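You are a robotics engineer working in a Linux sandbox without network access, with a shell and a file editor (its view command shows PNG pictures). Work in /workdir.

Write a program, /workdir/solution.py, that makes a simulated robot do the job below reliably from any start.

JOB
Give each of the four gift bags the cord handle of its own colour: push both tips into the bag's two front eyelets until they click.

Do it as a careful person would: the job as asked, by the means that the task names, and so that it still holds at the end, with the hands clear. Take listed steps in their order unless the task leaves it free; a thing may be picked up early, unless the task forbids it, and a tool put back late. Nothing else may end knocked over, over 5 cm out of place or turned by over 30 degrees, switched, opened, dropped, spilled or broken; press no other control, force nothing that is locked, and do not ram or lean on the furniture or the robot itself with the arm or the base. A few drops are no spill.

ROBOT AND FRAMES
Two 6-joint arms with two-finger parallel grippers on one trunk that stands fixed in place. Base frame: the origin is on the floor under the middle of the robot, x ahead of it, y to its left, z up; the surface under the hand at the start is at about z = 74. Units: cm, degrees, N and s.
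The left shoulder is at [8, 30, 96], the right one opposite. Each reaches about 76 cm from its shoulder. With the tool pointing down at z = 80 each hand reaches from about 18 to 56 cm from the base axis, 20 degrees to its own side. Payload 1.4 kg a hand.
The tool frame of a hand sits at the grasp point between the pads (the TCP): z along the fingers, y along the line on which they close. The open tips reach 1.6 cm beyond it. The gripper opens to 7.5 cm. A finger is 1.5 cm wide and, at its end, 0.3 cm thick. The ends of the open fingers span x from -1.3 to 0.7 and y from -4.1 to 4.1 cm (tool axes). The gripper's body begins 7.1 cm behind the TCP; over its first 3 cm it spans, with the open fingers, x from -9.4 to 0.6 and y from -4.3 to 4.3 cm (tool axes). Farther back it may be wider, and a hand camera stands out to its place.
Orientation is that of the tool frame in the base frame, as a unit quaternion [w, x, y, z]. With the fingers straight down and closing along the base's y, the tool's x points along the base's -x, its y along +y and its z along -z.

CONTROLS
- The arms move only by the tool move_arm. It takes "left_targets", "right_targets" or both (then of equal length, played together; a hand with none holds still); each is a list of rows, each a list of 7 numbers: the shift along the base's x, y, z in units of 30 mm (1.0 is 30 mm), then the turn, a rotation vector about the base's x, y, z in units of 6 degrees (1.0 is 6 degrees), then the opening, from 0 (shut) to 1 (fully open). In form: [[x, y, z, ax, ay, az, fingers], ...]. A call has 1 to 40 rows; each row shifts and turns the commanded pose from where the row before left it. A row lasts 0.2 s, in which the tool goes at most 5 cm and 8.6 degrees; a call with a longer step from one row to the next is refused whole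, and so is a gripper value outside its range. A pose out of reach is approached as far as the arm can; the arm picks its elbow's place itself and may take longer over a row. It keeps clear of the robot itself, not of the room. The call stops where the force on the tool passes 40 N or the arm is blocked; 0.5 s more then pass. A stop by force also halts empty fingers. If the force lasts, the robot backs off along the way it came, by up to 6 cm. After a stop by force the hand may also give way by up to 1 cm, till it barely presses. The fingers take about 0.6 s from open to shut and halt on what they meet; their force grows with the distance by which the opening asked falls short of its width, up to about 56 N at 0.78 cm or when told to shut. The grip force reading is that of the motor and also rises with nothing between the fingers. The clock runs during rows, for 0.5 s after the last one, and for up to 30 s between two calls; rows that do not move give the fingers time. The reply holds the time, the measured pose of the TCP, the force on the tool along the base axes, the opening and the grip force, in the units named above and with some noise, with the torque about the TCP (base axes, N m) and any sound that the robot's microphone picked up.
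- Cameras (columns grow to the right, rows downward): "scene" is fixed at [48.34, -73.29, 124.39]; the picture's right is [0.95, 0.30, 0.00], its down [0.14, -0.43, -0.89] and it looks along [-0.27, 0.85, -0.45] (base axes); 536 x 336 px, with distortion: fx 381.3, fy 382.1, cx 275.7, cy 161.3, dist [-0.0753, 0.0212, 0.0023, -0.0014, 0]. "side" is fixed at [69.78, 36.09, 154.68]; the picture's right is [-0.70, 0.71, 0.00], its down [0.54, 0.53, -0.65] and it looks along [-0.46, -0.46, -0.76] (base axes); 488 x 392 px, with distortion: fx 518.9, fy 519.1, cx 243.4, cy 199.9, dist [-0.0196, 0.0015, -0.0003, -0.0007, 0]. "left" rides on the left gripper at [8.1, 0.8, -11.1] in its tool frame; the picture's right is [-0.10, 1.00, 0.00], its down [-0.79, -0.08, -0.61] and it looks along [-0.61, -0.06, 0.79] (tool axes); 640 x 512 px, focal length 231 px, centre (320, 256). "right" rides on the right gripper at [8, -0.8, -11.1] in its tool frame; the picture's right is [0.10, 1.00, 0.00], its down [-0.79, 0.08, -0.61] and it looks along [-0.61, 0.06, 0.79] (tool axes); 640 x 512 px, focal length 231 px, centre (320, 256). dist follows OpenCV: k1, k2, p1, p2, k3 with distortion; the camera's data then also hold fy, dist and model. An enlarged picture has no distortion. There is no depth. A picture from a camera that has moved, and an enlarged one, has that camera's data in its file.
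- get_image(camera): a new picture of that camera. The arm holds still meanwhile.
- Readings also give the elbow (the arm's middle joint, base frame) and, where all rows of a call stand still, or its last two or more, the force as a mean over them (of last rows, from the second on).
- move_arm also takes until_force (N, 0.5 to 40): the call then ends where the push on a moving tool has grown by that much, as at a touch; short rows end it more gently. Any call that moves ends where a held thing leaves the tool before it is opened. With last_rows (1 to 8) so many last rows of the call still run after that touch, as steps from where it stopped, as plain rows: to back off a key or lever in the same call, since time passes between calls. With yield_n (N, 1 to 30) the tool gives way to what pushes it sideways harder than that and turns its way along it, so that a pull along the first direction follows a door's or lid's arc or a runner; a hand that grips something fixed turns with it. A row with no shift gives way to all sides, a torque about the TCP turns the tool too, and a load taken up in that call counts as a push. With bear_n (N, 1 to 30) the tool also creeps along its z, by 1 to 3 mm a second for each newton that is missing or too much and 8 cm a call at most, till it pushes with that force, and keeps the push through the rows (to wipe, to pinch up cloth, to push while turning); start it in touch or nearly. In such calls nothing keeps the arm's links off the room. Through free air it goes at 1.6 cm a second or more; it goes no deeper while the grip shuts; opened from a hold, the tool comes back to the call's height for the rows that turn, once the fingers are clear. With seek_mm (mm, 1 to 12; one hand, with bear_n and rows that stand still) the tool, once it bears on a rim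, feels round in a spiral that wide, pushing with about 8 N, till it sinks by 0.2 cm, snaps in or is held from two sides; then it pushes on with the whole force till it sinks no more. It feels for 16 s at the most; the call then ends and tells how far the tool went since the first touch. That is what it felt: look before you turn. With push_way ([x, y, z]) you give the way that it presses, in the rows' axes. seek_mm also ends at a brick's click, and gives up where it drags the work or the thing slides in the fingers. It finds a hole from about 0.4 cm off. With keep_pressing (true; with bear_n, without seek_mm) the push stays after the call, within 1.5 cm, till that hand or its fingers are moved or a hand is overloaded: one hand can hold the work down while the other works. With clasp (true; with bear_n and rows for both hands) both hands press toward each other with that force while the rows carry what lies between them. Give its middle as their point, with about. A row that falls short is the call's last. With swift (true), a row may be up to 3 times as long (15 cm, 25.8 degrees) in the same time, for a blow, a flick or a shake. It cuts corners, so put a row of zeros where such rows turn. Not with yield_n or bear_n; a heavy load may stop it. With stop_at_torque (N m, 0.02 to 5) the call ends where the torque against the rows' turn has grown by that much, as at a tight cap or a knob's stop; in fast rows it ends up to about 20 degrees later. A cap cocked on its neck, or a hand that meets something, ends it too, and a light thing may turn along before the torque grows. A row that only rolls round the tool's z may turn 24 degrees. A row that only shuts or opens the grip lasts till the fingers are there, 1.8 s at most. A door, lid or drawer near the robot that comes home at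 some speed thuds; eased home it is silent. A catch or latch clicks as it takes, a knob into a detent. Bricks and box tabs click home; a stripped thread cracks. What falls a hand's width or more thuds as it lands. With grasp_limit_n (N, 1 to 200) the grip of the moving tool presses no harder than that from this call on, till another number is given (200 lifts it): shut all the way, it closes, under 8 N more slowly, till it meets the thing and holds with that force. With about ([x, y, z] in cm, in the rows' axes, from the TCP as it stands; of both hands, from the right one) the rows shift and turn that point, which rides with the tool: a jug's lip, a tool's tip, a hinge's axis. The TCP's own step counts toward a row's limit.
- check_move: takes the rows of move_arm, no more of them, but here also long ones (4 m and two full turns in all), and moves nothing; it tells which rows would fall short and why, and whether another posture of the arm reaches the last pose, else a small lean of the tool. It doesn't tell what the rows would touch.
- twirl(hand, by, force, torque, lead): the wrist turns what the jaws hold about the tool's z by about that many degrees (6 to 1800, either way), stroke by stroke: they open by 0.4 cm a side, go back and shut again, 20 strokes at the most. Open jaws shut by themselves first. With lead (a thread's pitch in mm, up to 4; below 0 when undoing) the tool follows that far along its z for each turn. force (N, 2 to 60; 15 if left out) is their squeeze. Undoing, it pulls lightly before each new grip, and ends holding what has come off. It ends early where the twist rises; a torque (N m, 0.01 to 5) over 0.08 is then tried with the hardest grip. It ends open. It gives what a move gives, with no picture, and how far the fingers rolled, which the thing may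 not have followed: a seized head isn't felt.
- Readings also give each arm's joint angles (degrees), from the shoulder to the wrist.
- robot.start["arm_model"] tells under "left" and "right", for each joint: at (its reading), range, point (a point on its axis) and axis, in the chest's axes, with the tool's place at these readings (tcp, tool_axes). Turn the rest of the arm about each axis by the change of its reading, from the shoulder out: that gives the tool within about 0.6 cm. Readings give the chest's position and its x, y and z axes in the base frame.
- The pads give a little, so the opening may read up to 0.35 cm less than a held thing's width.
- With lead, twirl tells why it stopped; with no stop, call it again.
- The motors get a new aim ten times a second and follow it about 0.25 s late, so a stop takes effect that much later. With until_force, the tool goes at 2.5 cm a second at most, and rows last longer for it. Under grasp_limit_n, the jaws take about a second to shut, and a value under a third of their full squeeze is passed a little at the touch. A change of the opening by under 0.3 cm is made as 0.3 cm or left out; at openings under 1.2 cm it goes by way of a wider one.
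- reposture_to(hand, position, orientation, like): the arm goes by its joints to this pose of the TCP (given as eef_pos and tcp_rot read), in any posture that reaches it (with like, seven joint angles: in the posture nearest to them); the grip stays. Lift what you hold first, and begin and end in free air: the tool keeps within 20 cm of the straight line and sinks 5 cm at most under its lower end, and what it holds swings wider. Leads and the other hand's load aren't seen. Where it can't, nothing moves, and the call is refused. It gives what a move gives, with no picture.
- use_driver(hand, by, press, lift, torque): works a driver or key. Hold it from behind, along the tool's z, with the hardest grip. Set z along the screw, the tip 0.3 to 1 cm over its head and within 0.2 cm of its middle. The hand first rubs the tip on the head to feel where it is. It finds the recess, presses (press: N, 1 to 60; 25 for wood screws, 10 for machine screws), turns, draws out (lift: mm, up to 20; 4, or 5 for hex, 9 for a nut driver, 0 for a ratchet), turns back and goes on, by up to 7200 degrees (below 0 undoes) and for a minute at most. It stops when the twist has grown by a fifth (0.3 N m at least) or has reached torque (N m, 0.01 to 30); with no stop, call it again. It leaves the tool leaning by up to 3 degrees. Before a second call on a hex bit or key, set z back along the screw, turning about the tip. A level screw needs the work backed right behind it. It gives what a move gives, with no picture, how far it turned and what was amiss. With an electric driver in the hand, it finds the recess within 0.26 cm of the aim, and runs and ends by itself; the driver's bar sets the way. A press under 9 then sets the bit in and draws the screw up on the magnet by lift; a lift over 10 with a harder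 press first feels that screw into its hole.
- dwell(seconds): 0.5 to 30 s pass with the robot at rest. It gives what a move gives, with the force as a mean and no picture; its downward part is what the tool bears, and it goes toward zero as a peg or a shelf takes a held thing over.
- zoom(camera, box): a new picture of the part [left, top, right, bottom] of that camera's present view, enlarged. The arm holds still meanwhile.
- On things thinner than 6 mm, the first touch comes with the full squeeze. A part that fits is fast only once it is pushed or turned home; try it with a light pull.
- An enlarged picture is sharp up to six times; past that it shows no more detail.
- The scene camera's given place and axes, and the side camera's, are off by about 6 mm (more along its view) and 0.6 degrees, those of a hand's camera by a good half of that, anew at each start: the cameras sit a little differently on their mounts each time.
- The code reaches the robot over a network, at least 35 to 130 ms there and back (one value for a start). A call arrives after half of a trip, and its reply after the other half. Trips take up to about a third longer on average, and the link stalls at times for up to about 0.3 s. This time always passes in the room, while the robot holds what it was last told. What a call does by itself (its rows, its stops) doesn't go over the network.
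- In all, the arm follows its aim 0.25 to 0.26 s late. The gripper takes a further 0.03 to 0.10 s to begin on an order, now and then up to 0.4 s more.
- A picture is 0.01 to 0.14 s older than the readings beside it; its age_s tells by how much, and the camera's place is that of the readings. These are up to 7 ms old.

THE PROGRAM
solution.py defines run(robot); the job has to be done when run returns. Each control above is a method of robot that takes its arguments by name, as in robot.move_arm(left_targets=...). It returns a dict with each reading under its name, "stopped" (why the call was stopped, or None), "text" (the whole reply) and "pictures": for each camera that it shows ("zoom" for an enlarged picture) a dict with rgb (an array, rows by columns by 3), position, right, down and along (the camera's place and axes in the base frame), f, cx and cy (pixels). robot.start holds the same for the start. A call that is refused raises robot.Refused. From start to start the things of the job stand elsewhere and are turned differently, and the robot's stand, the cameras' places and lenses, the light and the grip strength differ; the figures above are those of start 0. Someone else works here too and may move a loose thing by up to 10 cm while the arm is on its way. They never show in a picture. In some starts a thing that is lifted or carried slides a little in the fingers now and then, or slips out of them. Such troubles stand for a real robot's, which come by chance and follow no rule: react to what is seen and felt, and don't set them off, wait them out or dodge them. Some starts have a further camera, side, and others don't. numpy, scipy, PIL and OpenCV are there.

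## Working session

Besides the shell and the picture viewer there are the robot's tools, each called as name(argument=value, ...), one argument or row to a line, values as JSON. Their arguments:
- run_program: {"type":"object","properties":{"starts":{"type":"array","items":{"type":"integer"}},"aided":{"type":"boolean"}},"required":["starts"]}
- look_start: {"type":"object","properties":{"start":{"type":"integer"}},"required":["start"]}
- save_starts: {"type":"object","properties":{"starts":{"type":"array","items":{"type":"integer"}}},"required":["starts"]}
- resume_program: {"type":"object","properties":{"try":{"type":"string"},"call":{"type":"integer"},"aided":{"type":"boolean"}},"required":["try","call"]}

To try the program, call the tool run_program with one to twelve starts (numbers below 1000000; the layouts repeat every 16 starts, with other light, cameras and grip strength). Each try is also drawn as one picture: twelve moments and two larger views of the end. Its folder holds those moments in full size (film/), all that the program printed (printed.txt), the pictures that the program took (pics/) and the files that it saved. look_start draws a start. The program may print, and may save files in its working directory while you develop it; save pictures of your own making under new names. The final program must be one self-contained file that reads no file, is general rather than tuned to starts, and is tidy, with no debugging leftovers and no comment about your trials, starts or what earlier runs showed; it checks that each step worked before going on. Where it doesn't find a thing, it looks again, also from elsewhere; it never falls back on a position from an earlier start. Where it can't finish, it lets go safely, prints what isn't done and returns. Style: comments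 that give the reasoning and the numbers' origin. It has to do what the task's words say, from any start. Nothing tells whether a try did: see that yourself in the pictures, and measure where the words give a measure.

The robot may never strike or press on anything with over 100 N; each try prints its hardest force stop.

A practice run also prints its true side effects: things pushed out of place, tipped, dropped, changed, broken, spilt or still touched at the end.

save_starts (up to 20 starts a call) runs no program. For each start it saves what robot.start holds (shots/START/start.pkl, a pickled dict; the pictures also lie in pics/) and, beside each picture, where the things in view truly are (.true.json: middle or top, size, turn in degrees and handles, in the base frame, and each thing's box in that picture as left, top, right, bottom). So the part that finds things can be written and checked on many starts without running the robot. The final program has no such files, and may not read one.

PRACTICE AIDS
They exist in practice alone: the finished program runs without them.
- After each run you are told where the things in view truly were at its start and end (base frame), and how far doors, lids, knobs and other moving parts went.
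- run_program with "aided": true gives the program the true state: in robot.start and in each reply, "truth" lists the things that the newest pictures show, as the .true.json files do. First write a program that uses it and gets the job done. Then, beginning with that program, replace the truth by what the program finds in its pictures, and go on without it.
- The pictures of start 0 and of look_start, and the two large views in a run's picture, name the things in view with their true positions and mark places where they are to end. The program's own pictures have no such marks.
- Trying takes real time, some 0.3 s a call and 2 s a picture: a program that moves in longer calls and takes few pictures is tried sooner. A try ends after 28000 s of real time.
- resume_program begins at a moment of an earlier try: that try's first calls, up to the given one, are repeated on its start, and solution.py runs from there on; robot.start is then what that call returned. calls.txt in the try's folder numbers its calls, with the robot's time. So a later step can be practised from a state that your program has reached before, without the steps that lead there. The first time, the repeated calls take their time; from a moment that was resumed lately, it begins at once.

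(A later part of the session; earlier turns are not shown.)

```bash
cd /workdir; cat dev/sol.py | wc; cat dev/wrap.py; ls runs/014_start0; cat runs/014_start0/notes.txt | cut -c1-260
```

```text
    822    5080   40030
"""dev wrapper: logs calls and notes, adds truth snapshots when aided"""
import sys,pickle,traceback,importlib
import numpy as np
sys.path.insert(0,'/workdir/dev')
np.set_printoptions(precision=2,suppress=True,linewidth=250)
import sol
class Spy:
    def __init__(s,robot): s.r=robot; s.start=robot.start; s.Refused=robot.Refused; s.n=0; s.log=[]; s.f=open('notes.txt','w'); s.aided='truth' in robot.start; s.clock=0
    def __getattr__(s,name):
        def call(**k):
            r=getattr(s.r,name)(**k); s.n+=1; s.clock=r.get('clock',s.clock)
            extra=[l for l in r['text'].split('\n') if not l.startswith(('left','right','chest','clock','taken')) and 'times; it has' not in l and 'so far' not in l]
            if extra or r['stopped']: s.note('>>',extra,r['stopped'])
            s.last=r
            s.log.append((name,k,{a:b for a,b in r.items() if a!='pictures'}))
            return r
        return call
    def truth(s,r):
        t=r['truth']; t=t['things'] if isinstance(t,dict) else t
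        return [(a['name'].split()[0],np.array(a['centre']),a.get('yaw',0)+90,a['tilt']) for a in t if a['name'].endswith('handle tip')]
    def note(s,*a):
        if a[0]=='snap' and s.aided:
            if a[1] in ('hang','touch','laid','released','standoff'): s.get_image(camera='scene')
            c=s.job.colour
            a=a+tuple(f'| {p-s.org} {y:.0f} {t:.0f}' for n,p,y,t in s.truth(s.last) if n==c)
        print(s.n,*[round(float(x),2) if isinstance(x,float) else x for x in a],file=s.f,flush=True)
def run(robot,body=None):
    spy=Spy(robot); sol.NOTE=spy.note
    if spy.aided:
        LAY=pickle.load(open('/workdir/tmp/lay.pkl','rb')); T=spy.truth(robot.start)
        n=min(LAY,key=lambda n:sum(min(np.hypot(y-p[1],x-p[0]) for y,x,_ in LAY[n][2][c]) for c,p,_,_ in T))
        spy.org=np.array([LAY[n][0],LAY[n][1],74])
    init=sol.Job.__init__; step=sol.Job.next_step
    def i2(j,r): init(j,r); spy.job=j; j.colour=None
    def s2(j,c): j.colour=c; return step(j,c)
    sol.Job.__init__=i2; sol.Job.next_step=s2
    try: (body or sol.run)(spy)
    except Exception as e: spy.note('EXC',traceback.format_exc()[-700:]); print('EXC',repr(e))
    finally: sol.Job.__init__=init; sol.Job.next_step=step
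    print('done',spy.job.done,'clock',spy.clock)
    pickle.dump(spy.log,open('log.pkl','wb'))
calls.txt
film
film.png
log.pkl
notes.txt
pics
printed.txt
solution.py
1 move right [-23. -38.  27.] [-0.04  0.15 -0.25  0.34  0.57  0.46] [ 0.26  0.32  0.36 -0.03 -0.16 -0.2 ] [-1. -1.  1. -1.  1. -1.] [ 2.6 -0.3  1.6]
2 move left [-13.  20.  26.] [-0.01  0.03 -0.36  0.46  0.57  0.09] [ 0.09  0.55  0.1   0.06  0.25 -0.01] [ 1. -1.  1. -1.  1.  1.] [ 1.8 -0.5  0.6]
3 mount [-0.22  0.26 -0.12] [ 0.09  0.98 -0.08 -0.95]
4 move left [-14.  12.  20.] [ 0.05  0.04  0.23 -0.08  0.02 -0.14] [-0.17 -0.13 -0.39  0.41 -0.2  -0.26] [ 1.  1. -1.  1. -1.  1.] [-1.5  2.7 -0.8]
5 marks 36 0.09 [ 0.01 -0.   -0.   -0.04  0.1  -0.06]
6 move left [-12.15  10.53  19.69] [ 0.12 -0.04 -0.25  0.07  0.06  0.17] [-0.08  0.41  0.01 -0.3   0.04  0.09] [ 1.  1. -1.  1.  1.  1.] [-2.6  3.4 -1. ]
7 marks 32 0.08 [-0.01  0.11  0.02 -0.07  0.22 -0.04]
8 move left [-13.   13.   17.5] [ 0.01 -0.04 -0.18 -0.1   0.3   0.05] [-0.08  0.29 -0.01 -0.11 -0.27  0.02] [-1.  1. -1.  1. -1. -1.] [-3.8  1.9 -0.5]
9 marks 23 0.11 [ 0.1  -0.02 -0.08 -0.1   0.09  0.2 ]
9 bleed 0.73
9 bleed 0.73
9 cand red [-11.42   0.05  14.36] 0.02 1.38
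9 bleed 0.78
9 bleed 0.78
9 cand red [-10.16  -4.74  16.85] 0.01 1.33
9 bleed 0.38
9 bleed 0.73
9 cand red [-11.42   0.05 374.32] 0.02 1.38
9 bleed -2.81
9 bleed -3.16
9 cand red [-14.37  -5.46 196.03] 0.05 -0.09
9 bleed -2.62
9 bleed -2.38
9 cand red [-15.02  -0.63 187.65] 0.06 0.07
9 bleed -2.9
9 bleed -2.28
9 cand red [-14.73  -5.58  10.47] 0.06 -0.01
9 bleed 1.0
9 bleed 1.0
9 cand yellow [-14.97  13.27 338.25] 0.0 1.35
9 bleed 0.67
9 bleed 0.67
9 cand yellow [-13.19  17.91 340.59] 0.0 1.41
9 bleed 0.79
9 bleed 0.79
9 cand green [-8.05  6.77 17.89] 0.02 1.15
9 bleed 0.83
9 bleed 0.83
9 cand green [-9.54 11.54 18.01] 0.03 1.13
9 bleed 0.89
9 bleed 0.79
9 cand green [ -8.05   6.77 377.89] 0.02 1.15
9 bleed 0.84
9 bleed 0.83
9 cand green [-9.54 11.54 18.01] 0.03 1.13
9 bleed 0.33
9 bleed 0.33
9 cand blue [ -7.17 -10.39 351.57] 0.0 1.24
9 scan 13 True {'red': [array([-11.42,   0.05,  14.36]), array([-10.16,  -4.74,  16.85])], 'yellow': [array([-14.97,  13.27, -21.75]), array([-13.19,  17.91, -19.41])], 'green': [array([-8.05,  6.77, 17.89]), array([-9.54, 11.54, 18.01])], 'blue': [array([ -7.
10 move left [-20.97  46.76  26.83] [ 0.76  0.41  0.52  0.65 -1.59 -0.12] [-0.25  0.42 -1.89 -0.23  0.16 -0.37] [-1. -1.  1.  1. -1. -1.] [-1.  -1.1 -1.6]
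11 move right [-11.36 -11.31  25.83] [ 0.01 -0.09 -0.12 -0.37  0.16 -0.3 ] [ 0.06  0.23 -0.    0.09  0.44  0.05] [ 1. -1.  1. -1.  1.  1.] [ 1.4 -0.3  1. ]
12 mount [-0.03 -0.23 -0.14] [-0.04  0.43  0.04 -0.44]
13 move right [-12.31  -3.3   19.83] [ 0.26 -0.06  0.24  0.39  0.13 -0.13] [-0.56  0.16 -0.72  0.37 -0.54 -0.23] [ 1.  1. -1.  1. -1.  1.] [-2.4 -2.1 -0.6]
14 marks 38 0.06 [-0.    0.   -0.01 -0.02  0.04  0.03]
15 move right [-12.01   7.03  19.83] [ 0.11 -0.01 -0.19 -0.14  0.33 -0.03] [-0.2   0.49 -0.29  0.09 -0.2  -0.11] [ 1.  1. -1.  1.  1.  1.] [-2.4 -3.5 -1.5]
16 marks 38 0.07 [ 0.02 -0.02  0.04  0.02  0.14 -0.01]
17 move right [-13.  -13.   17.5] [ 0.3  -0.01  0.17  0.15 -1.02 -0.29] [-0.12 -0.41  0.06 -0.67  0.15  0.15] [-1. -1.  1.  1. -1. -1.] [ 2.7  2.1 -0.2]
18 marks 31 0.09 [ 0.11 -0.06 -0.11 -0.1  -0.08  0.18]
18 bleed 0.37
18 bleed 0.37
18 cand red [-10.22  -4.85  14.42] 0.0 1.29
18 bleed 0.23
18 bleed 0.23
18 cand red [-11.44  -0.01  14.86] 0.0 1.32
18 bleed 0.22
18 bleed 0.22
18 cand yellow [-14.98  13.21 338.36] 0.02 1.22
18 bleed 0.34
18 bleed 0.34
18 cand green [-8.04  6.74 15.99] 0.03 0.85
18 bleed 0.32
18 bleed 0.32
18 cand green [-9.52 11.49 17.82] 0.02 0.99
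18 bleed 0.43
18 bleed 0.32
18 cand green [ -9.52  11.49 377.82] 0.02 0.99
18 bleed 0.45
18 bleed 0.34
18 cand green [ -8.04   6.74 375.99] 0.03 0.85
18 bleed 0.26
18 bleed 0.27
18 cand blue [ -7.87 -15.41  -8.34] 0.0 1.17
18 bleed 0.19
18 bleed 0.19
18 cand blue [ -7.14 -10.48  -7.87] 0.0 1.16
18 scan -13 True {'red': [array([-10.22,  -4.85,  14.42]), array([-11.44,  -0.01,  14.86])], 'yellow': [array([-14.98,  13.21, -21.64]), array([-13.19,  17.91, -19.41])], 'green': [array([-8.04,  6.74, 15.99]), array([-9.52, 11.49, 17.82])], 'blue': [array([ -
18 grasp green right 0.0 [-8.04  6.74]
18 landing 0.0 [-10.   -22.89] 1
19 move right [-8.79  6.52  5.49] [ 0.22  0.42  0.22  0.41 -0.18  0.41] [ 0.08  0.18 -0.78  0.13 -0.33 -0.19] [ 1.  1.  1. -1.  1.  1.] [-0.9 -0.8  2.2]
20 marks 18 0.12 [-0.21  0.08  0.1  -0.07  0.01 -0.25]
21 bleed 0.33
21 hover [-0.14  0.01  0.06  2.01] 0.02
22 move right [-8.91  6.47  2.75] [ 0.02  0.03  0.05 -0.3  -0.09  0.38] [ 0.05 -0.01 -0.16  0.19  0.03 -0.44] [ 1.  1.  1. -1. -1. -1.] [-0.1  0.1  1.3]
23 move right [-8.91  6.47  1.55] [ 0.01  0.11 -0.08  0.28 -0.11 -0.14] [ 0.09  0.22  0.02 -0.44  0.04  0.27] [ 0.46  1.    0.39 -1.    0.22 -1.  ] [-0.7 -0.7  3.1]
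24 shut 1.03
25 move right [-9.36  6.39  5.64] [-0.31 -0.02 -0.01  0.02  0.11 -0.1 ] [ 0.31 -0.33  0.48  0.04  0.17  0.4 ] [ 1. -1. -1.  1.  1.  1.] [-0.4 -0.7 -1.5]
26 move right [-7.83  6.41 28.47] [ 0.24  0.11 -1.31 -1.25  1.11 -0.49] [-0.05  1.86  0.03 -0.03  0.28  0.39] [ 1. -1. -1.  1.  1.  1.] [-1.4 -2.8 -2.9]
27 move right [ -5.63 -22.89  28.47] [-0.14 -0.11 -0.44  0.08  0.34 -0.31] [-0.2  -0.08  0.89 -0.48  0.03  0.12] [-1. -1.  1. -1. -1. -1.] [2.1 0.  0.8]
28 snap hang | [ -6.4 -21.3   6.3] 162 3 | [ -3.9 -22.4  28.1] 0 91
29 move right [ -5.63 -22.89  25.47] [ 0.03  0.09 -0.31  0.06  0.59  0.06] [ 0.15  0.55 -0.05  0.08  0.05  0.09] [-1.   -1.    1.   -1.    0.24  0.99] [1.6 1.3 0.8]
30 snap touch | [ -6.5 -22.4   3.1] 163 1 | [ -4.1 -22.6  25. ] 0 91
31 move right [-11.63 -22.89  19.47] [-0.14 -0.01 -0.24 -0.17  0.31 -0.28] [ 0.17  0.03  0.41 -0.16  0.43  0.22] [-1. -1.  1. -1. -1. -1.] [2.6 0.7 1.3]
32 snap laid | [ -8.5 -22.5   0.6] 178 90 | [ -9.9 -22.6  19. ] 0 91
33 move right [ -7.24 -16.38  15.01] [ 0.08 -0.05  0.38  0.17 -0.81  0.05] [-0.18 -0.75  0.19 -0.29 -0.19 -0.14] [ 1.  1.  1. -1.  1.  1.] [-1.  -0.8  1.4]
34 bleed 1.43
34 held [-3.94 -0.07  0.61  6.29 -2.61] 0.2
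35 move right [ -1.22 -16.18  12.  ] [ 1.95  0.13  1.41  0.38 -4.36 -0.3 ] [-0.08  0.18 -1.33 -3.22  0.33 -0.01] [-1.  1. -1.  1. -1. -1.] [-7.7 -0.7  1.3]
36 marks 27 0.06 [ 0.1  -0.12 -0.05  0.23 -0.29  0.11]
36 servo True [-4.04  0.26 -1.18]
37 move right [ -0.22 -16.18  12.  ] [ 2.86  0.03  2.12  0.76 -6.72 -0.76] [-0.38 -0.12 -1.56 -5.07  0.41  0.15] [-1.  1. -1. -1.  1. -1.] [-10.4  -0.1   2.1]
38 marks 27 0.08 [ 0.04 -0.08  0.02  0.21 -0.51  0.12]
38 servo True [-4.01  0.   -2.08]
39 move right [  0.28 -16.18  12.  ] [ 3.4   0.02  2.46  0.54 -7.89 -0.9 ] [-0.32 -0.08 -1.91 -5.89  0.8   0.05] [-1.    1.   -1.   -1.    1.    0.16] [-11.6  -0.1   1.8]
40 marks 27 0.07 [ 0.09 -0.09  0.01  0.25 -0.3   0.1 ]
40 servo True [-4.   -0.04 -2.32]
41 move right [  0.38 -16.18  12.  ] [ 3.51  0.03  2.5   0.74 -8.28 -0.71] [-0.45 -0.1  -1.75 -6.46  0.48 -0.09] [-1.    1.   -1.   -1.    1.    0.26] [-11.6  -0.6   2.5]
42 marks 27 0.06 [ 0.03 -0.1   0.08  0.11 -0.39 -0.01]
42 servo True [-4.   -0.05 -2.37]
43 move right [  0.38 -16.18  12.  ] [ 3.5   0.03  2.46  0.7  -8.22 -0.84] [-0.39 -0.02 -1.78 -6.44  0.63  0.03] [-1.   -0.52 -1.   -1.    1.    0.26] [-10.   -0.5  -0.9]
44 marks 27 0.07 [ 0.02 -0.02  0.06  0.11 -0.34 -0.  ]
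44 servo True [-4.   -0.06 -2.37]
45 move right [  0.38 -16.18  12.  ] [ 3.51  0.05  2.47  0.71 -8.3  -0.82] [-0.37 -0.06 -1.72 -6.54  0.63  0.04] [-1.   -0.75 -1.   -1.    1.    0.23] [-8.  -0.1 -1.2]
46 marks 27 0.07 [ 0.03  0.01  0.06  0.08 -0.3   0.01]
46 servo True [-4.   -0.07 -2.36]
47 move right [  0.38 -16.18  12.  ] [ 3.51  0.05  2.48  0.71 -8.32 -0.82] [-0.37 -0.07 -1.72 -6.55  0.62  0.03] [-1.   -0.73 -1.   -1.    1.    0.27] [-8.1  0.3 -3. ]
48 marks 27 0.07 [ 0.01  0.02  0.03  0.12 -0.27  0.  ]
48 servo True [-4.   -0.07 -2.35]
49 snap standoff | [ -8.5 -22.5   0.6] 178 90 | [ -1.7 -16.2   8.4] 3 90
50 move right [  1.08 -16.18  12.  ] [ 4.13  0.11  2.81  0.92 -9.55 -0.86] [-0.4   0.08 -2.18 -7.48  0.59  0.09] [-1.    1.   -1.   -1.    1.   -0.64] [-15.4  -0.4   3.6]
50 snap contact [-3.93 -0.14 -2.66] | [ -8.5 -22.5   0.6] 178 90 | [ -1.7 -16.2   8.1] 3 89
51 move right [  1.78 -16.18  12.  ] [  4.64   0.12   2.81   1.02 -10.52  -0.71] [-0.52  0.61 -2.34 -8.84  0.42 -0.12] [-1.    1.   -1.   -1.    1.   -0.14] [-23.3   0.    6.5]
51 snap push 8 0 [-3.75 -0.14 -2.64] False | [ -8.5 -22.5   0.6] 178 90 | [ -1.7 -16.2   8. ] 3 88
52 move right [  1.78 -16.18  12.  ] [  4.52   0.15   2.75   1.16 -10.27  -0.77] [-0.51  0.59 -2.28 -8.64  0.34  0.05] [-1.    1.   -1.   -1.    1.   -0.99] [-27.5   0.4   4.1]
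52 snap push 14 0 [-3.63 -0.17 -2.58] False | [ -8.5 -22.5   0.6] 178 90 | [ -1.7 -16.2   8. ] 3 88
53 move right [  1.78 -16.28  12.02] [  4.48   0.09   2.8    0.9  -11.08  -0.61] [ -0.29   0.22  -1.36 -10.     0.12   0.31] [-1.  1. -1. -1. -1.  1.] [-23.4   0.1   4.5]
53 snap push 14 8 [-3.6  -0.11 -2.62] False | [ -8.5 -22.6   0.6] 178 90 | [ -1.7 -16.2   8. ] 2 88
54 move right [  1.78 -16.09  11.96] [  4.53   0.18   2.89   0.65 -10.07  -1.49] [-0.28  0.58 -2.92 -7.65  1.77  0.09] [ 1.  1. -1. -1.  1. -1.] [-28.2  -1.6   5.4]
54 snap push 14 -8 [-3.62 -0.21 -2.73] False | [ -8.5 -22.6   0.6] 178 90 | [ -1.7 -16.3   7.9] 6 89
55 >> ['stopped in row 6 (right hand): the arm was blocked; the commanded pose is now the measured one'] stopped in row 6 (right hand): the arm was blocked; the commanded pose is now the measured one
55 EXC dev/sol.py", line 776, in fit_tip
    arm.move(pin_at(1, turn("x", roll)), 2, (force, eyelet()))
    ~~~~~~~~^^^^^^^^^^^^^^^^^^^^^^^^^^^^^^^^^^^^^^^^^^^^^^^^^^
  File "/workdir/dev/sol.py", line 513, in move
    self.drive(aim, step)
    ~~~~~~~~~~^^^^^^^^^^^
  File "/workdir/dev/sol.py", line 498, in drive
    self.play(np.r_[steps / [3, 3, 3, 6, 6, 6], np.zeros((1, 6))])
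    ~~~~~~~~~^^^^^^^^^^^^^^^^^^^^^^^^^^^^^^^^^^^^^^^^^^^^^^^^^^^^^
  File "/workdir/dev/sol.py", line 485, in play
    raise Trouble(f"the {self.hand} arm was stopped: {reply['stopped']}")
sol.Trouble: the right arm was stopped: stopped in row 6 (right hand): the arm was blocked; the commanded pose is now the measured one
```

```bash
cd /workdir; sed -n 1,520p dev/sol.py
```

```text
"""Give each of the four gift bags the cord handle of its own colour.

The arms read their pose several degrees wrong, so everything is measured in the
hand cameras against the emblems and eyelets printed on the bags. Poses are 4x4
matrices in the rack frame: origin on the table in the plane of the bags' faces,
x into the bags, y to the robot's left, z up. Units are cm, degrees and N.
A tip's frame lies in the middle of its barrel, with x toward the pin.
"""
import cv2
import numpy as np
from numpy.linalg import inv, norm
from scipy.optimize import least_squares
from scipy.spatial.transform import Rotation

# Middle and half width of each colour's range of hue. The table's wood has 17,
# so the ranges of red (2) and yellow (40) end half way to that.
HUES = {"red": (-10, 19.5), "yellow": (46, 17), "green": (120, 48), "blue": (220, 45)}
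COLOURS = list(HUES)
NOTE = lambda *a: None

# A bag's face as measured in rectified pictures: (y, z) from the bag's middle
# on the table. The emblem is a slightly squat ring around eight dots.
EYE_HEIGHT, EYE_PROUD, HOLE_RADIUS = 11.3, 0.065, 0.35
EYES = np.array([[-2.5, EYE_HEIGHT], [2.5, EYE_HEIGHT]])
EMBLEM, RING_RADIUS, DOT_RADIUS, SQUAT = np.array([0, 6.33]), 2.55, 0.45, 0.973
DOTS = EMBLEM + 1.36 * np.array([[np.cos(a), SQUAT * np.sin(a)] for a in np.arange(8) * np.pi / 4])
BAG_TOP = 13.3
RAIL_FRONT, RAIL_TOP = -3.6, 3.2  # the wooden foot and clamp that hold the bags

# A tip, measured in enlarged pictures: rings (x, radius) of its barrel, which
# ends in a cone toward the cord, and the x of the pin's point.
BARREL_RADIUS, PIN_END = 0.6, 2.2
BARREL = np.array([[x, r * np.cos(a), r * np.sin(a)] for x, r in ((1.2, 0.59), (-0.75, 0.59), (-1.2, 0.3))
                   for a in np.arange(20) * np.pi / 10])


# ------------------------------------------------------------------ geometry

def shift(x=0.0, y=0.0, z=0.0):
    pose = np.eye(4)
    pose[:3, 3] = x, y, z
    return pose


def turn(axis, degrees):
    pose = np.eye(4)
    pose[:3, :3] = Rotation.from_euler(axis, degrees, degrees=True).as_matrix()
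    return pose


def make_pose(position, axes):
    """Pose from a position and the three axes, made exactly square."""
    pose = shift(*position)
    pose[:3, :3] = Rotation.from_matrix(np.transpose(axes)).as_matrix()
    return pose


def place(pose, points):
    return np.asarray(points) @ pose[:3, :3].T + pose[:3, 3]


def between(start, end):
    """Shift and rotation vector (degrees) that lead from start to end; takes stacks."""
    spin = end[..., :3, :3] @ np.swapaxes(start[..., :3, :3], -1, -2)
    spin = Rotation.from_matrix(spin).as_rotvec(degrees=True)
    return np.concatenate([end[..., :3, 3] - start[..., :3, 3], spin], -1)


def heading(pose):
    return np.degrees(np.arctan2(pose[1, 0], pose[0, 0]))


def pointing(tilt):
    """Fingers down and closing along y, their ends swung forward by tilt."""
    return turn("y", 180 - tilt)


class Chain:
    """Kinematics of one arm in the base frame, from the robot's own arm model."""

    def __init__(self, start, hand):
        model = start["arm_model"][hand]
        chest = make_pose(start["chest position"], start["chest axes"])
        self.used = [i for i, (low, high) in enumerate(model["range"]) if high > low]
        self.zero = np.array(model["at"])[self.used]
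        self.low, self.high = np.array(model["range"], float)[self.used].T
        self.points = place(chest, np.array(model["point"])[self.used])
        axes = np.array(model["axis"])[self.used] @ chest[:3, :3].T
        self.axes = axes / norm(axes, axis=1, keepdims=True)
        self.tool = chest @ make_pose(model["tcp"], model["tool_axes"])
        self.twists = np.zeros((6, 4, 4))
        for twist, point, axis in zip(self.twists, self.points, self.axes):
            twist[:3, :3] = np.cross(np.eye(3), axis)
            twist[:3, 3] = np.cross(point, axis)

    def links(self, q):
        angle = np.radians(q - self.zero)[..., None, None]
        steps = np.eye(4) + np.sin(angle) * self.twists + (1 - np.cos(angle)) * (self.twists @ self.twists)
        for i in range(1, 6):
            steps[..., i, :, :] = steps[..., i - 1, :, :] @ steps[..., i, :, :]
        return steps

    def pose(self, q):
        return self.links(q)[..., 5, :, :] @ self.tool

    def jacobian(self, q):
        """Shift (cm) and turn (degrees) of the tool for a degree of each joint."""
        links = self.links(q)
        axes = np.einsum("...jab,jb->...ja", links[..., :3, :3], self.axes)
        points = np.einsum("...jab,jb->...ja", links[..., :3, :3], self.points) + links[..., :3, 3]
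        tcp = (links[..., 5:, :, :] @ self.tool)[..., :3, 3]
        return np.swapaxes(np.concatenate([np.radians(np.cross(axes, tcp - points)), axes], -1), -1, -2)

    def solve(self, goal, q):
        """Joint angles for a pose (or a stack of them), and what is left of the way."""
        q = np.broadcast_to(q, goal.shape[:-2] + (6,))
        weight = np.array([1, 1, 1, 0.3, 0.3, 0.3])  # a degree moves the hand's length by 0.3 cm
        for _ in range(40):
            miss = between(self.pose(q), goal) * weight
            if np.abs(miss).max() < 1e-3:
                break
            jac = self.jacobian(q) * weight[:, None]
            step = np.linalg.solve(np.swapaxes(jac, -1, -2) @ jac + 1e-4 * np.eye(6),
                                   np.swapaxes(jac, -1, -2) @ miss[..., None])[..., 0]
            step *= 20 / np.maximum(20, np.abs(step).max(-1, keepdims=True))
            q = np.clip(q + step, self.low, self.high)
        return q, norm(miss, axis=-1)


# ------------------------------------------------------------------ pictures

class View:
    """A picture of a hand camera, with that camera's pose in the rack frame."""

    def __init__(self, picture, pose=None):
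        self.rgb = cv2.GaussianBlur(np.asarray(picture["rgb"])[:, :, :3].astype(np.float32), (0, 0), 0.5)
        self.f = picture["f"]
        self.centre = np.array([picture["cx"], picture["cy"]]) - 0.5
        self.pose = pose

    def project(self, points):
        local = (np.asarray(points) - self.pose[:3, 3]) @ self.pose[:3, :3]
        return local[..., :2] / np.maximum(local[..., 2:], 0.5) * self.f + self.centre

    def onto(self, pixel, axis, level):
        """Where the pixel's ray meets the plane on which that coordinate has this level."""
        ray = self.pose[:3, :3] @ np.append((pixel - self.centre) / self.f, 1)
        return self.pose[:3, 3] + ray * (level - self.pose[axis, 3]) / ray[axis]

    def sample(self, image, points):
        uv = self.project(points).astype(np.float32)
        return cv2.remap(image, uv[..., 0], uv[..., 1], cv2.INTER_LINEAR)

    def pixel_size(self, point):
        return norm(np.asarray(point) - self.pose[:3, 3]) / self.f


def paleness(rgb):
    """1 for white, grey or black, near 0 for a strong colour, whatever the light."""
    high, low = rgb.max(2), rgb.min(2)
    return 1 - (high - low) / (high + 12)


def ramp(distance, width):
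    """Soft step from 0 to 1 around distance 0."""
    return 0.5 + 0.5 * np.tanh(0.85 * distance / width)


def tint(rgb, colour):
    """Per pixel, from 0 to 1: how surely it has this colour."""
    middle, half = HUES[colour]
    gap = np.abs((cv2.cvtColor(rgb, cv2.COLOR_RGB2HSV)[..., 0] - middle + 180) % 360 - 180)
    return ramp(half - gap, 2.5) * ramp(0.76 - paleness(rgb), 0.05)


def face_grid(at, half, step):
    """Points of the plane of the faces in a square around at = (y, z)."""
    offsets = np.arange(-round(half / step), round(half / step) + 1) * step
    y, z = np.meshgrid(at[0] + offsets, at[1] + offsets)
    return np.stack([0 * y, y, z], -1)


def face_print(points, blur):
    """The pale marks of a bag's face at these points."""
    def radius(middle, squat):
        return np.hypot(points[..., 1] - middle[0], (points[..., 2] - middle[1]) / squat)
    ring = radius(EMBLEM, SQUAT) - RING_RADIUS
    marks = ramp(0.05 - ring, blur) - ramp(-0.05 - ring, blur)
    marks += sum(ramp(DOT_RADIUS - radius(dot, SQUAT), blur) for dot in DOTS)
    marks += sum(ramp(HOLE_RADIUS - radius(eye, 1), blur) for eye in EYES)
    return marks.astype(np.float32)


def match_mark(view, pale, bag_y, at, half, reach, step):
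    """Look for the part of the print around at within reach: its correlation and pixel."""
    blur = max(0.04, step, 0.9 * view.pixel_size([0, bag_y + at[0], at[1]]))
    seen = view.sample(pale, face_grid(at, half + reach, step) + [0, bag_y, 0])
    score = cv2.matchTemplate(seen, face_print(face_grid(at, half, step), blur), cv2.TM_CCOEFF_NORMED)
    row, col = np.unravel_index(score.argmax(), score.shape)
    if not (0 < row < len(score) - 1 and 0 < col < len(score) - 1):
        return 0, None
    peak = [index + 0.5 * (a - c) / min(a - 2 * b + c, -1e-9) - len(score) // 2 for index, (a, b, c) in
            ((col, score[row, col - 1:col + 2]), (row, score[row - 1:row + 2, col]))]
    return score[row, col], view.project([0, bag_y + at[0] + peak[0] * step, at[1] + peak[1] * step])


def search_emblems(view):
    """Emblems anywhere on upright planes near the expected one: {colour: (score, x, pixel)}."""
    step, half = 0.2, 2.8
    pale, found = paleness(view.rgb), {}
    emblem = face_print(face_grid(EMBLEM, half, step), 0.25)
    y, z = np.meshgrid(np.arange(-55, 55, step), np.arange(-4, 18, step))
    inner = (slice(len(emblem) // 2, -(len(emblem) // 2)),) * 2
    for x in np.arange(-14.0, 14):
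        points = np.stack([x + 0 * y, y, z], -1)
        score = cv2.matchTemplate(view.sample(pale, points), emblem, cv2.TM_CCOEFF_NORMED)
        paint = cv2.blur(view.sample(view.rgb, points), emblem.shape)[inner]
        for colour in COLOURS:
            own = score * (tint(paint, colour) > 0.5)
            best = np.unravel_index(own.argmax(), own.shape)
            if own[best] > found.get(colour, (0.6,))[0]:
                found[colour] = own[best], x, view.project(points[inner][best])
    return found


class Rack:
    """A running estimate of where the bags stand and how wrong the arms' readings are.

    The state holds the faces' x, the table's z and the rack's yaw in the base
    frame, each bag's y, and six joint offsets for each arm. A picture also gets
    offsets of its own, for what changes with posture and load.
    """
    OWN_SPREAD = np.array([0.25, 0.25, 0.3, 0.45, 0.45, 0.45])

    def __init__(self):
        self.state = np.r_[50, 74, 0, np.zeros(16)]  # mid-reach and the table height of the task text
        self.certainty = np.diag(1 / np.r_[10, 1, 2, [40] * 4, [2.5] * 12])
        self.known = set()

    def frame(self, state=None):
        state = self.state if state is None else state
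        return shift(state[0], 0, state[1]) @ turn("z", state[2]) @ shift(y=state[3:7].mean())

    def bag_y(self, colour):
        return self.state[3 + COLOURS.index(colour)] - self.state[3:7].mean()

    def eyelet(self, colour, side):
        return np.array([-EYE_PROUD, self.bag_y(colour) + EYES[side, 0], EYE_HEIGHT])

    def spot_bags(self, view):
        """First guesses for bags not yet known; returns the colours that this picture shows."""
        found, camera = search_emblems(view), self.frame() @ view.pose
        if found and not self.known:
            self.state[0] += np.median([x for _, x, _ in found.values()])
        for colour in set(found) - self.known:
            view.pose = inv(self.frame()) @ camera
            self.state[3 + COLOURS.index(colour)] += view.onto(found[colour][2], 0, 0)[1] - self.bag_y(colour)
        view.pose = inv(self.frame()) @ camera
        return set(found)

    def fit(self, arm, view, marks, spread):
        """Least squares of state and the picture's own offsets; sets the view's pose."""
        bags, spots, pixels = (np.array(column) for column in zip(*marks))

        def misses(x):
            view.pose = inv(self.frame(x)) @ arm.chain.pose(arm.q + x[arm.slot] + x[-6:]) @ arm.mount
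            return view.project(spots + np.outer(x[3 + bags] - x[3:7].mean(), [0, 1, 0])) - pixels

        def residuals(x):
            return np.r_[(misses(x) * weight[:, None]).ravel() / spread,
                         self.certainty @ (x[:-6] - self.state), x[-6:] / self.OWN_SPREAD]

        x, weight = np.r_[self.state, np.zeros(6)], np.ones(len(bags))
        for _ in range(3):  # marks that a cord or finger half hides lose their weight
            result = least_squares(residuals, x, method="lm", xtol=1e-4)
            x = result.x
            off = norm(misses(x), axis=1) / spread
            weight = 1 / (1 + (off / 2) ** 2)
        return x, result.jac, off

    def locate(self, arm, view, reach):
        """Refine the view's pose on the bags' print and learn from it. False if that fails."""
        bags = self.known if len(self.known) == len(COLOURS) else self.known | self.spot_bags(view)
        guess, x, pale = view.pose, self.state, paleness(view.rgb)
        # (middle, half size, height over the face, least correlation) of what is looked for
        emblem = [(EMBLEM, 2.7, 0, 0.55)]
        details = [(dot, 0.7, 0, 0.78) for dot in DOTS] + [(eye, 0.55, EYE_PROUD, 0.75) for eye in EYES]
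        for parts, span, step, spread in [(emblem, reach, 0.1, 1.0)] + [(details, 0.4, 0.05, 0.25)] * 2:
            marks = []
            for bag in sorted(map(COLOURS.index, bags)):
                for at, half, proud, least in parts:
                    score, pixel = match_mark(view, pale, x[3 + bag] - x[3:7].mean(), at, half, span, step)
                    if score > least:
                        marks.append((bag, [-proud, *at], pixel))
            if marks:
                x, jac, off = self.fit(arm, view, marks, spread)
        if len(marks) < 6 or np.mean(off < 2) < 0.7 or np.abs(x[-6:] / self.OWN_SPREAD).max() > 6:
            view.pose = guess
            return False
        self.state, arm.own = x[:-6], x[-6:]
        self.certainty = np.linalg.cholesky(inv(inv(jac.T @ jac)[:-6, :-6])).T
        counts = np.bincount([bag for bag, _, _ in marks])
        self.known |= {COLOURS[bag] for bag in np.flatnonzero(counts >= 6)}
        NOTE('marks', len(marks), round(float(np.median(off) * spread), 2), arm.own)
        return True


# ------------------------------------------------------------------ tips

def lying(x, y, yaw):
    return shift(x, y, BARREL_RADIUS) @ turn("z", yaw)


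def outside(view, points, pixels):
    """How many pixels each of pixels lies outside the outline of a convex body."""
    corners = view.project(points)
    corners = corners[cv2.convexHull(corners.astype(np.float32), returnPoints=False)[:, 0]]
    normals = (np.roll(corners, -1, 0) - corners)[:, ::-1] * [1, -1]
    normals /= norm(normals, axis=1, keepdims=True)
    return (pixels @ normals.T - (corners * normals).sum(1)).max(1)


def fit_barrel(view, own, trust, pose_of, x, spread):
    """Fit the barrel's outline to the tint own. pose_of(x) is its pose; x starts as given
    and is held there with that spread. Returns x and the share of the outline that disagrees."""
    x = start = np.r_[x, 0.0]  # the last number is how many pixels the tint bleeds outward
    size = view.pixel_size(pose_of(x[:-1])[:3, 3])
    stub = np.array([[x, r * np.cos(a), r * np.sin(a)] for x, r in ((-1.2, 0.28), (-2.2, 0.45))
                     for a in np.arange(8) * np.pi / 4])
    for band in (0.6, 0.3, 0.2):  # cm on each side of the outline that count, narrowing as it settles
        corners = view.project(place(pose_of(x[:-1]), BARREL))
        low = np.maximum(corners.min(0) - band / size, 0).astype(int)
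        high = np.minimum(corners.max(0) + band / size + 1, own.shape[::-1]).astype(int)
        stride = max(1, int(band / size / 5))
        pixels = np.mgrid[low[0]:high[0]:stride, low[1]:high[1]:stride].reshape(2, -1).T
        if len(pixels) < 30:
            return x[:-1], 1.0
        gap = outside(view, place(pose_of(x[:-1]), BARREL), pixels)
        cord = (gap > -0.05 / size) & (outside(view, place(pose_of(x[:-1]), stub), pixels) < 0)
        pixels = pixels[(np.abs(gap) < band / size) & ~cord]
        seen, weight = own[pixels[:, 1], pixels[:, 0]], trust[pixels[:, 1], pixels[:, 0]]
        if weight.sum() < 20:
            return x[:-1], 1.0

        def wrong(x, blur=max(0.7, band / size / 4)):
            return (ramp(x[-1] - outside(view, place(pose_of(x[:-1]), BARREL), pixels), blur) - seen) * weight

        gain = 60 / np.sqrt(len(pixels))  # the outline counts as much, however many pixels it has
        x = least_squares(lambda x: np.r_[gain * wrong(x), (x - start) / np.r_[spread, 0.5]], x, method="lm", xtol=1e-4).x
    NOTE('bleed', round(x[-1], 2))
    return x[:-1], np.sum(np.abs(wrong(x)) > 0.5) / weight.sum()


def tints(view, colour):
    """The colour's tint, and how far each pixel can be trusted: another handle may hide this one."""
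    own = tint(view.rgb, colour)
    if colour == "yellow":  # so much brighter than table and fingers that it bleeds a pixel into them
        own = cv2.erode(own, np.ones((3, 3)))
    others = np.max([tint(view.rgb, other) for other in COLOURS if other != colour], 0)
    return own, 1 - cv2.morphologyEx(others, cv2.MORPH_OPEN, np.ones((3, 3)))


def find_tips(view, colour, points, inside):
    """Tips of this colour among a grid of points, 0.1 cm apart at the height of a lying tip's axis."""
    own, trust = tints(view, colour)
    marked = cv2.dilate(own, np.ones((3, 3))) - paleness(view.rgb)  # high on the cord, low on the pin

    def along(tip, xs, image, y=0):
        return view.sample(image, place(tip, [[[x, y, 0] for x in xs]])).mean()

    def fills(tip):
        xs = np.linspace(-1, 1, 7)
        return 2 * along(tip, xs, own) - along(tip, xs, own, 1) - along(tip, xs, own, -1)

    def forward(tip):
        xs = np.linspace(1.8, 2.4, 4)
        return along(tip, -xs, marked) - along(tip, xs, marked)

    # A disc as wide as the barrel is filled by it, and by well under two thirds by a cord.
    disc = cv2.getStructuringElement(cv2.MORPH_ELLIPSE, (13, 13)).astype(np.float32)
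    filled = cv2.filter2D(view.sample(own, points), -1, disc / disc.sum()) * inside
    tips = []
    for _ in range(8):
        peak = np.unravel_index(filled.argmax(), filled.shape)
        if filled[peak] < 0.6:
            break
        near = norm(points - points[peak], axis=-1) < 1.8
        middle = points[near & (filled > 0.85 * filled[peak])].mean(0)[:2]
        filled[near] = 0
        x = np.r_[middle, max(range(0, 180, 20), key=lambda yaw: fills(lying(*middle, yaw)))]
        for _ in range(2):
            x[2] += 180 * (forward(lying(*x)) < 0)
            x, wrong = fit_barrel(view, own, trust, lambda x: lying(*x), x, [2, 2, 90])
        tip = lying(*x)
        NOTE('cand', colour, x, round(float(wrong), 2), round(float(forward(tip)), 2))
        if wrong < 0.25 and forward(tip) > 0.4 and all(norm(tip[:3, 3] - t[:3, 3]) > 1 for t in tips):
            tips.append(tip)
    return tips


def find_fingers(view):
    """Pixels of the two open fingertips in an enlarged picture with a pale background."""
    grey = view.rgb.mean(2).astype(np.uint8)
    _, parts = cv2.connectedComponents(cv2.threshold(grey, 0, 1, cv2.THRESH_BINARY_INV + cv2.THRESH_OTSU)[1])
    ends = []
    for half in np.array_split(np.arange(parts.shape[1]), 2):
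        finger = np.bincount(parts[-1, half], weights=parts[-1, half] > 0).argmax()  # it enters from below
        rows, cols = np.nonzero(parts == finger)
        ends.append([cols[rows < rows.min() + 8].mean(), rows.min() - 0.5])
    return np.array(ends)


# ------------------------------------------------------------------ arms

class Trouble(Exception):
    """A step did not work; the hand lets go safely and the job looks again."""


# The corners of the open fingertips that the hand camera sees (tool frame).
FINGERTIPS = np.array([[0.53, -3.92, 1.61], [0.53, 3.92, 1.61]])
# Outline of the half-open gripper from the task text, and the camera on its stalk.
HAND = np.array([[x, side * y, z] for side in (-1, 1) for x, y, z in np.r_[
    np.linspace((-0.5, 1.5, 1.6), (-9.4, 4.3, -7.1), 8), [(-9.4, 4.3, -10.1), (0.6, 4.3, -7.1), (10, 2.5, -10)]]])


def pose_reading(reply, hand):
    w, x, y, z = reply[hand + "_tcp_rot"]
    return make_pose(reply[hand + "_eef_pos"], Rotation.from_quat([x, y, z, w]).as_matrix().T)


class Arm:
    """One arm, moved in the rack frame with its soft, sticky joints allowed for."""
    # Measured with small steps and pushes, shoulder to wrist: the degrees that a joint
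    # stays behind its aim, those that it hangs to one side, and its stiffness in N m/rad.
    FRICTION = np.array([0.4, 1.05, 0.85, 1.05, 0.65, 0.85])
    SAG = np.array([-0.2, 0.2, 0.15, 0.05, -0.25, -0.15])
    STIFFNESS = np.array([80, 80, 80, 10, 10, 10])

    def __init__(self, robot, rack, hand):
        self.robot, self.rack, self.hand = robot, rack, hand
        self.side = 1 if hand == "left" else -1
        self.slot = slice(7, 13) if hand == "left" else slice(13, 19)
        self.chain = Chain(robot.start, hand)
        picture = robot.start["pictures"][hand]
        camera = make_pose(picture["position"], [picture["right"], picture["down"], picture["along"]])
        self.mount = inv(pose_reading(robot.start, hand)) @ camera
        self.focal = picture["f"]
        self.size = np.array(np.shape(picture["rgb"])[1::-1])
        self.friction, self.sag = self.FRICTION.copy(), self.SAG.copy()
        self.own, self.opening, self.located, self.parked, self.clicked = np.zeros(6), 1.0, False, False, False
        self.read(robot.start)
        self.aim = self.q

    def read(self, reply):
        angles = np.array(reply[self.hand + "_joint angles"])[self.chain.used]
        self.q = self.chain.solve(pose_reading(reply, self.hand), angles)[0]  # finer than the angles read
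        self.width = reply[self.hand + "_gripper_width"]
        self.force = np.array(reply[self.hand + "_wrist_force"])
        self.clicked |= any(sound in reply["text"].partition("heard")[2] for sound in ("snap", "click"))

    def offsets(self):
        return self.rack.state[self.slot] + self.own

    def pose(self):
        return inv(self.rack.frame()) @ self.chain.pose(self.q + self.offsets())

    def solve(self, goal):
        """Joint readings at which the tool is truly at goal, and how far that falls short."""
        q, miss = self.chain.solve(self.rack.frame() @ goal, self.chain.zero)
        return q - self.offsets(), miss

    def strain(self, goals):
        """0 for poses in easy reach, over 1 for those too near a joint's end or a straight elbow."""
        q, miss = self.solve(goals)
        room = np.minimum(q - self.chain.low - [0, 0, 15, 0, 0, 0], self.chain.high - q).min(-1)
        return miss / 2 + np.maximum(0, 15 - room) / 10

    def play(self, rows):
        for first in range(0, len(rows), 40):
            reply = self.robot.move_arm(**{self.hand + "_targets": [
                [*map(float, row), self.opening] for row in rows[first:first + 40]]})
            self.read(reply)
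            if reply["stopped"]:
                self.aim = self.q  # the robot goes on from where it stopped
                raise Trouble(f"the {self.hand} arm was stopped: {reply['stopped']}")

    def drive(self, aim, step):
        """Ease the command to these joint angles: the TCP in a line, its turn as the joints give it."""
        def path(shares):
            poses = self.chain.pose(self.aim + np.outer(shares, aim - self.aim))
            poses[:, :3, 3] = poses[0, :3, 3] + np.outer(shares, poses[-1, :3, 3] - poses[0, :3, 3])
            return between(poses[:-1], poses[1:])

        tenths = path(np.linspace(0, 1, 11))
        rows = 10 * max(norm(tenths[:, :3], axis=1).max() / step, norm(tenths[:, 3:], axis=1).max() / 8)
        steps = path((1 - np.cos(np.linspace(0, np.pi, int(rows * np.pi / 2) + 3))) / 2)
        self.parked = False
        self.play(np.r_[steps / [3, 3, 3, 6, 6, 6], np.zeros((1, 6))])
        self.aim = aim

    def move(self, goal, step=4.0, push=None):
        """Go to a pose. push = (N along the rack's x, point) also aims as far beyond it as that force needs."""
        q, miss = self.solve(goal)
        if miss > 1:
            raise Trouble(f"the {self.hand} arm can't reach")
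        way = np.clip((q - self.q) / 0.12, -1, 1)
        aim = q + way * self.friction - self.sag
        if push:
            force, frame = self.rack.frame()[:3, 0] * push[0], self.rack.frame()[:3, :3]
            jac = self.chain.jacobian(q)
            torque = np.degrees(jac[:3].T @ force) + jac[3:].T @ np.cross(frame @ (push[1] - goal[:3, 3]), force)
            aim += np.degrees(torque / 100 / self.STIFFNESS)
        self.drive(aim, step)
        short = q - self.q
        NOTE('move', self.hand, goal[:3, 3], between(self.pose(), goal), short, way, self.force)
        if push is None and np.abs(short).max() < 1.5 and goal[2, 3] > 2:
            # In free air what is left over tells how this joint's friction and sag differ.
            self.friction = np.clip(self.friction + 0.25 * short * way, 0.1, 2)
            self.sag -= 0.35 * short * np.abs(way)
```

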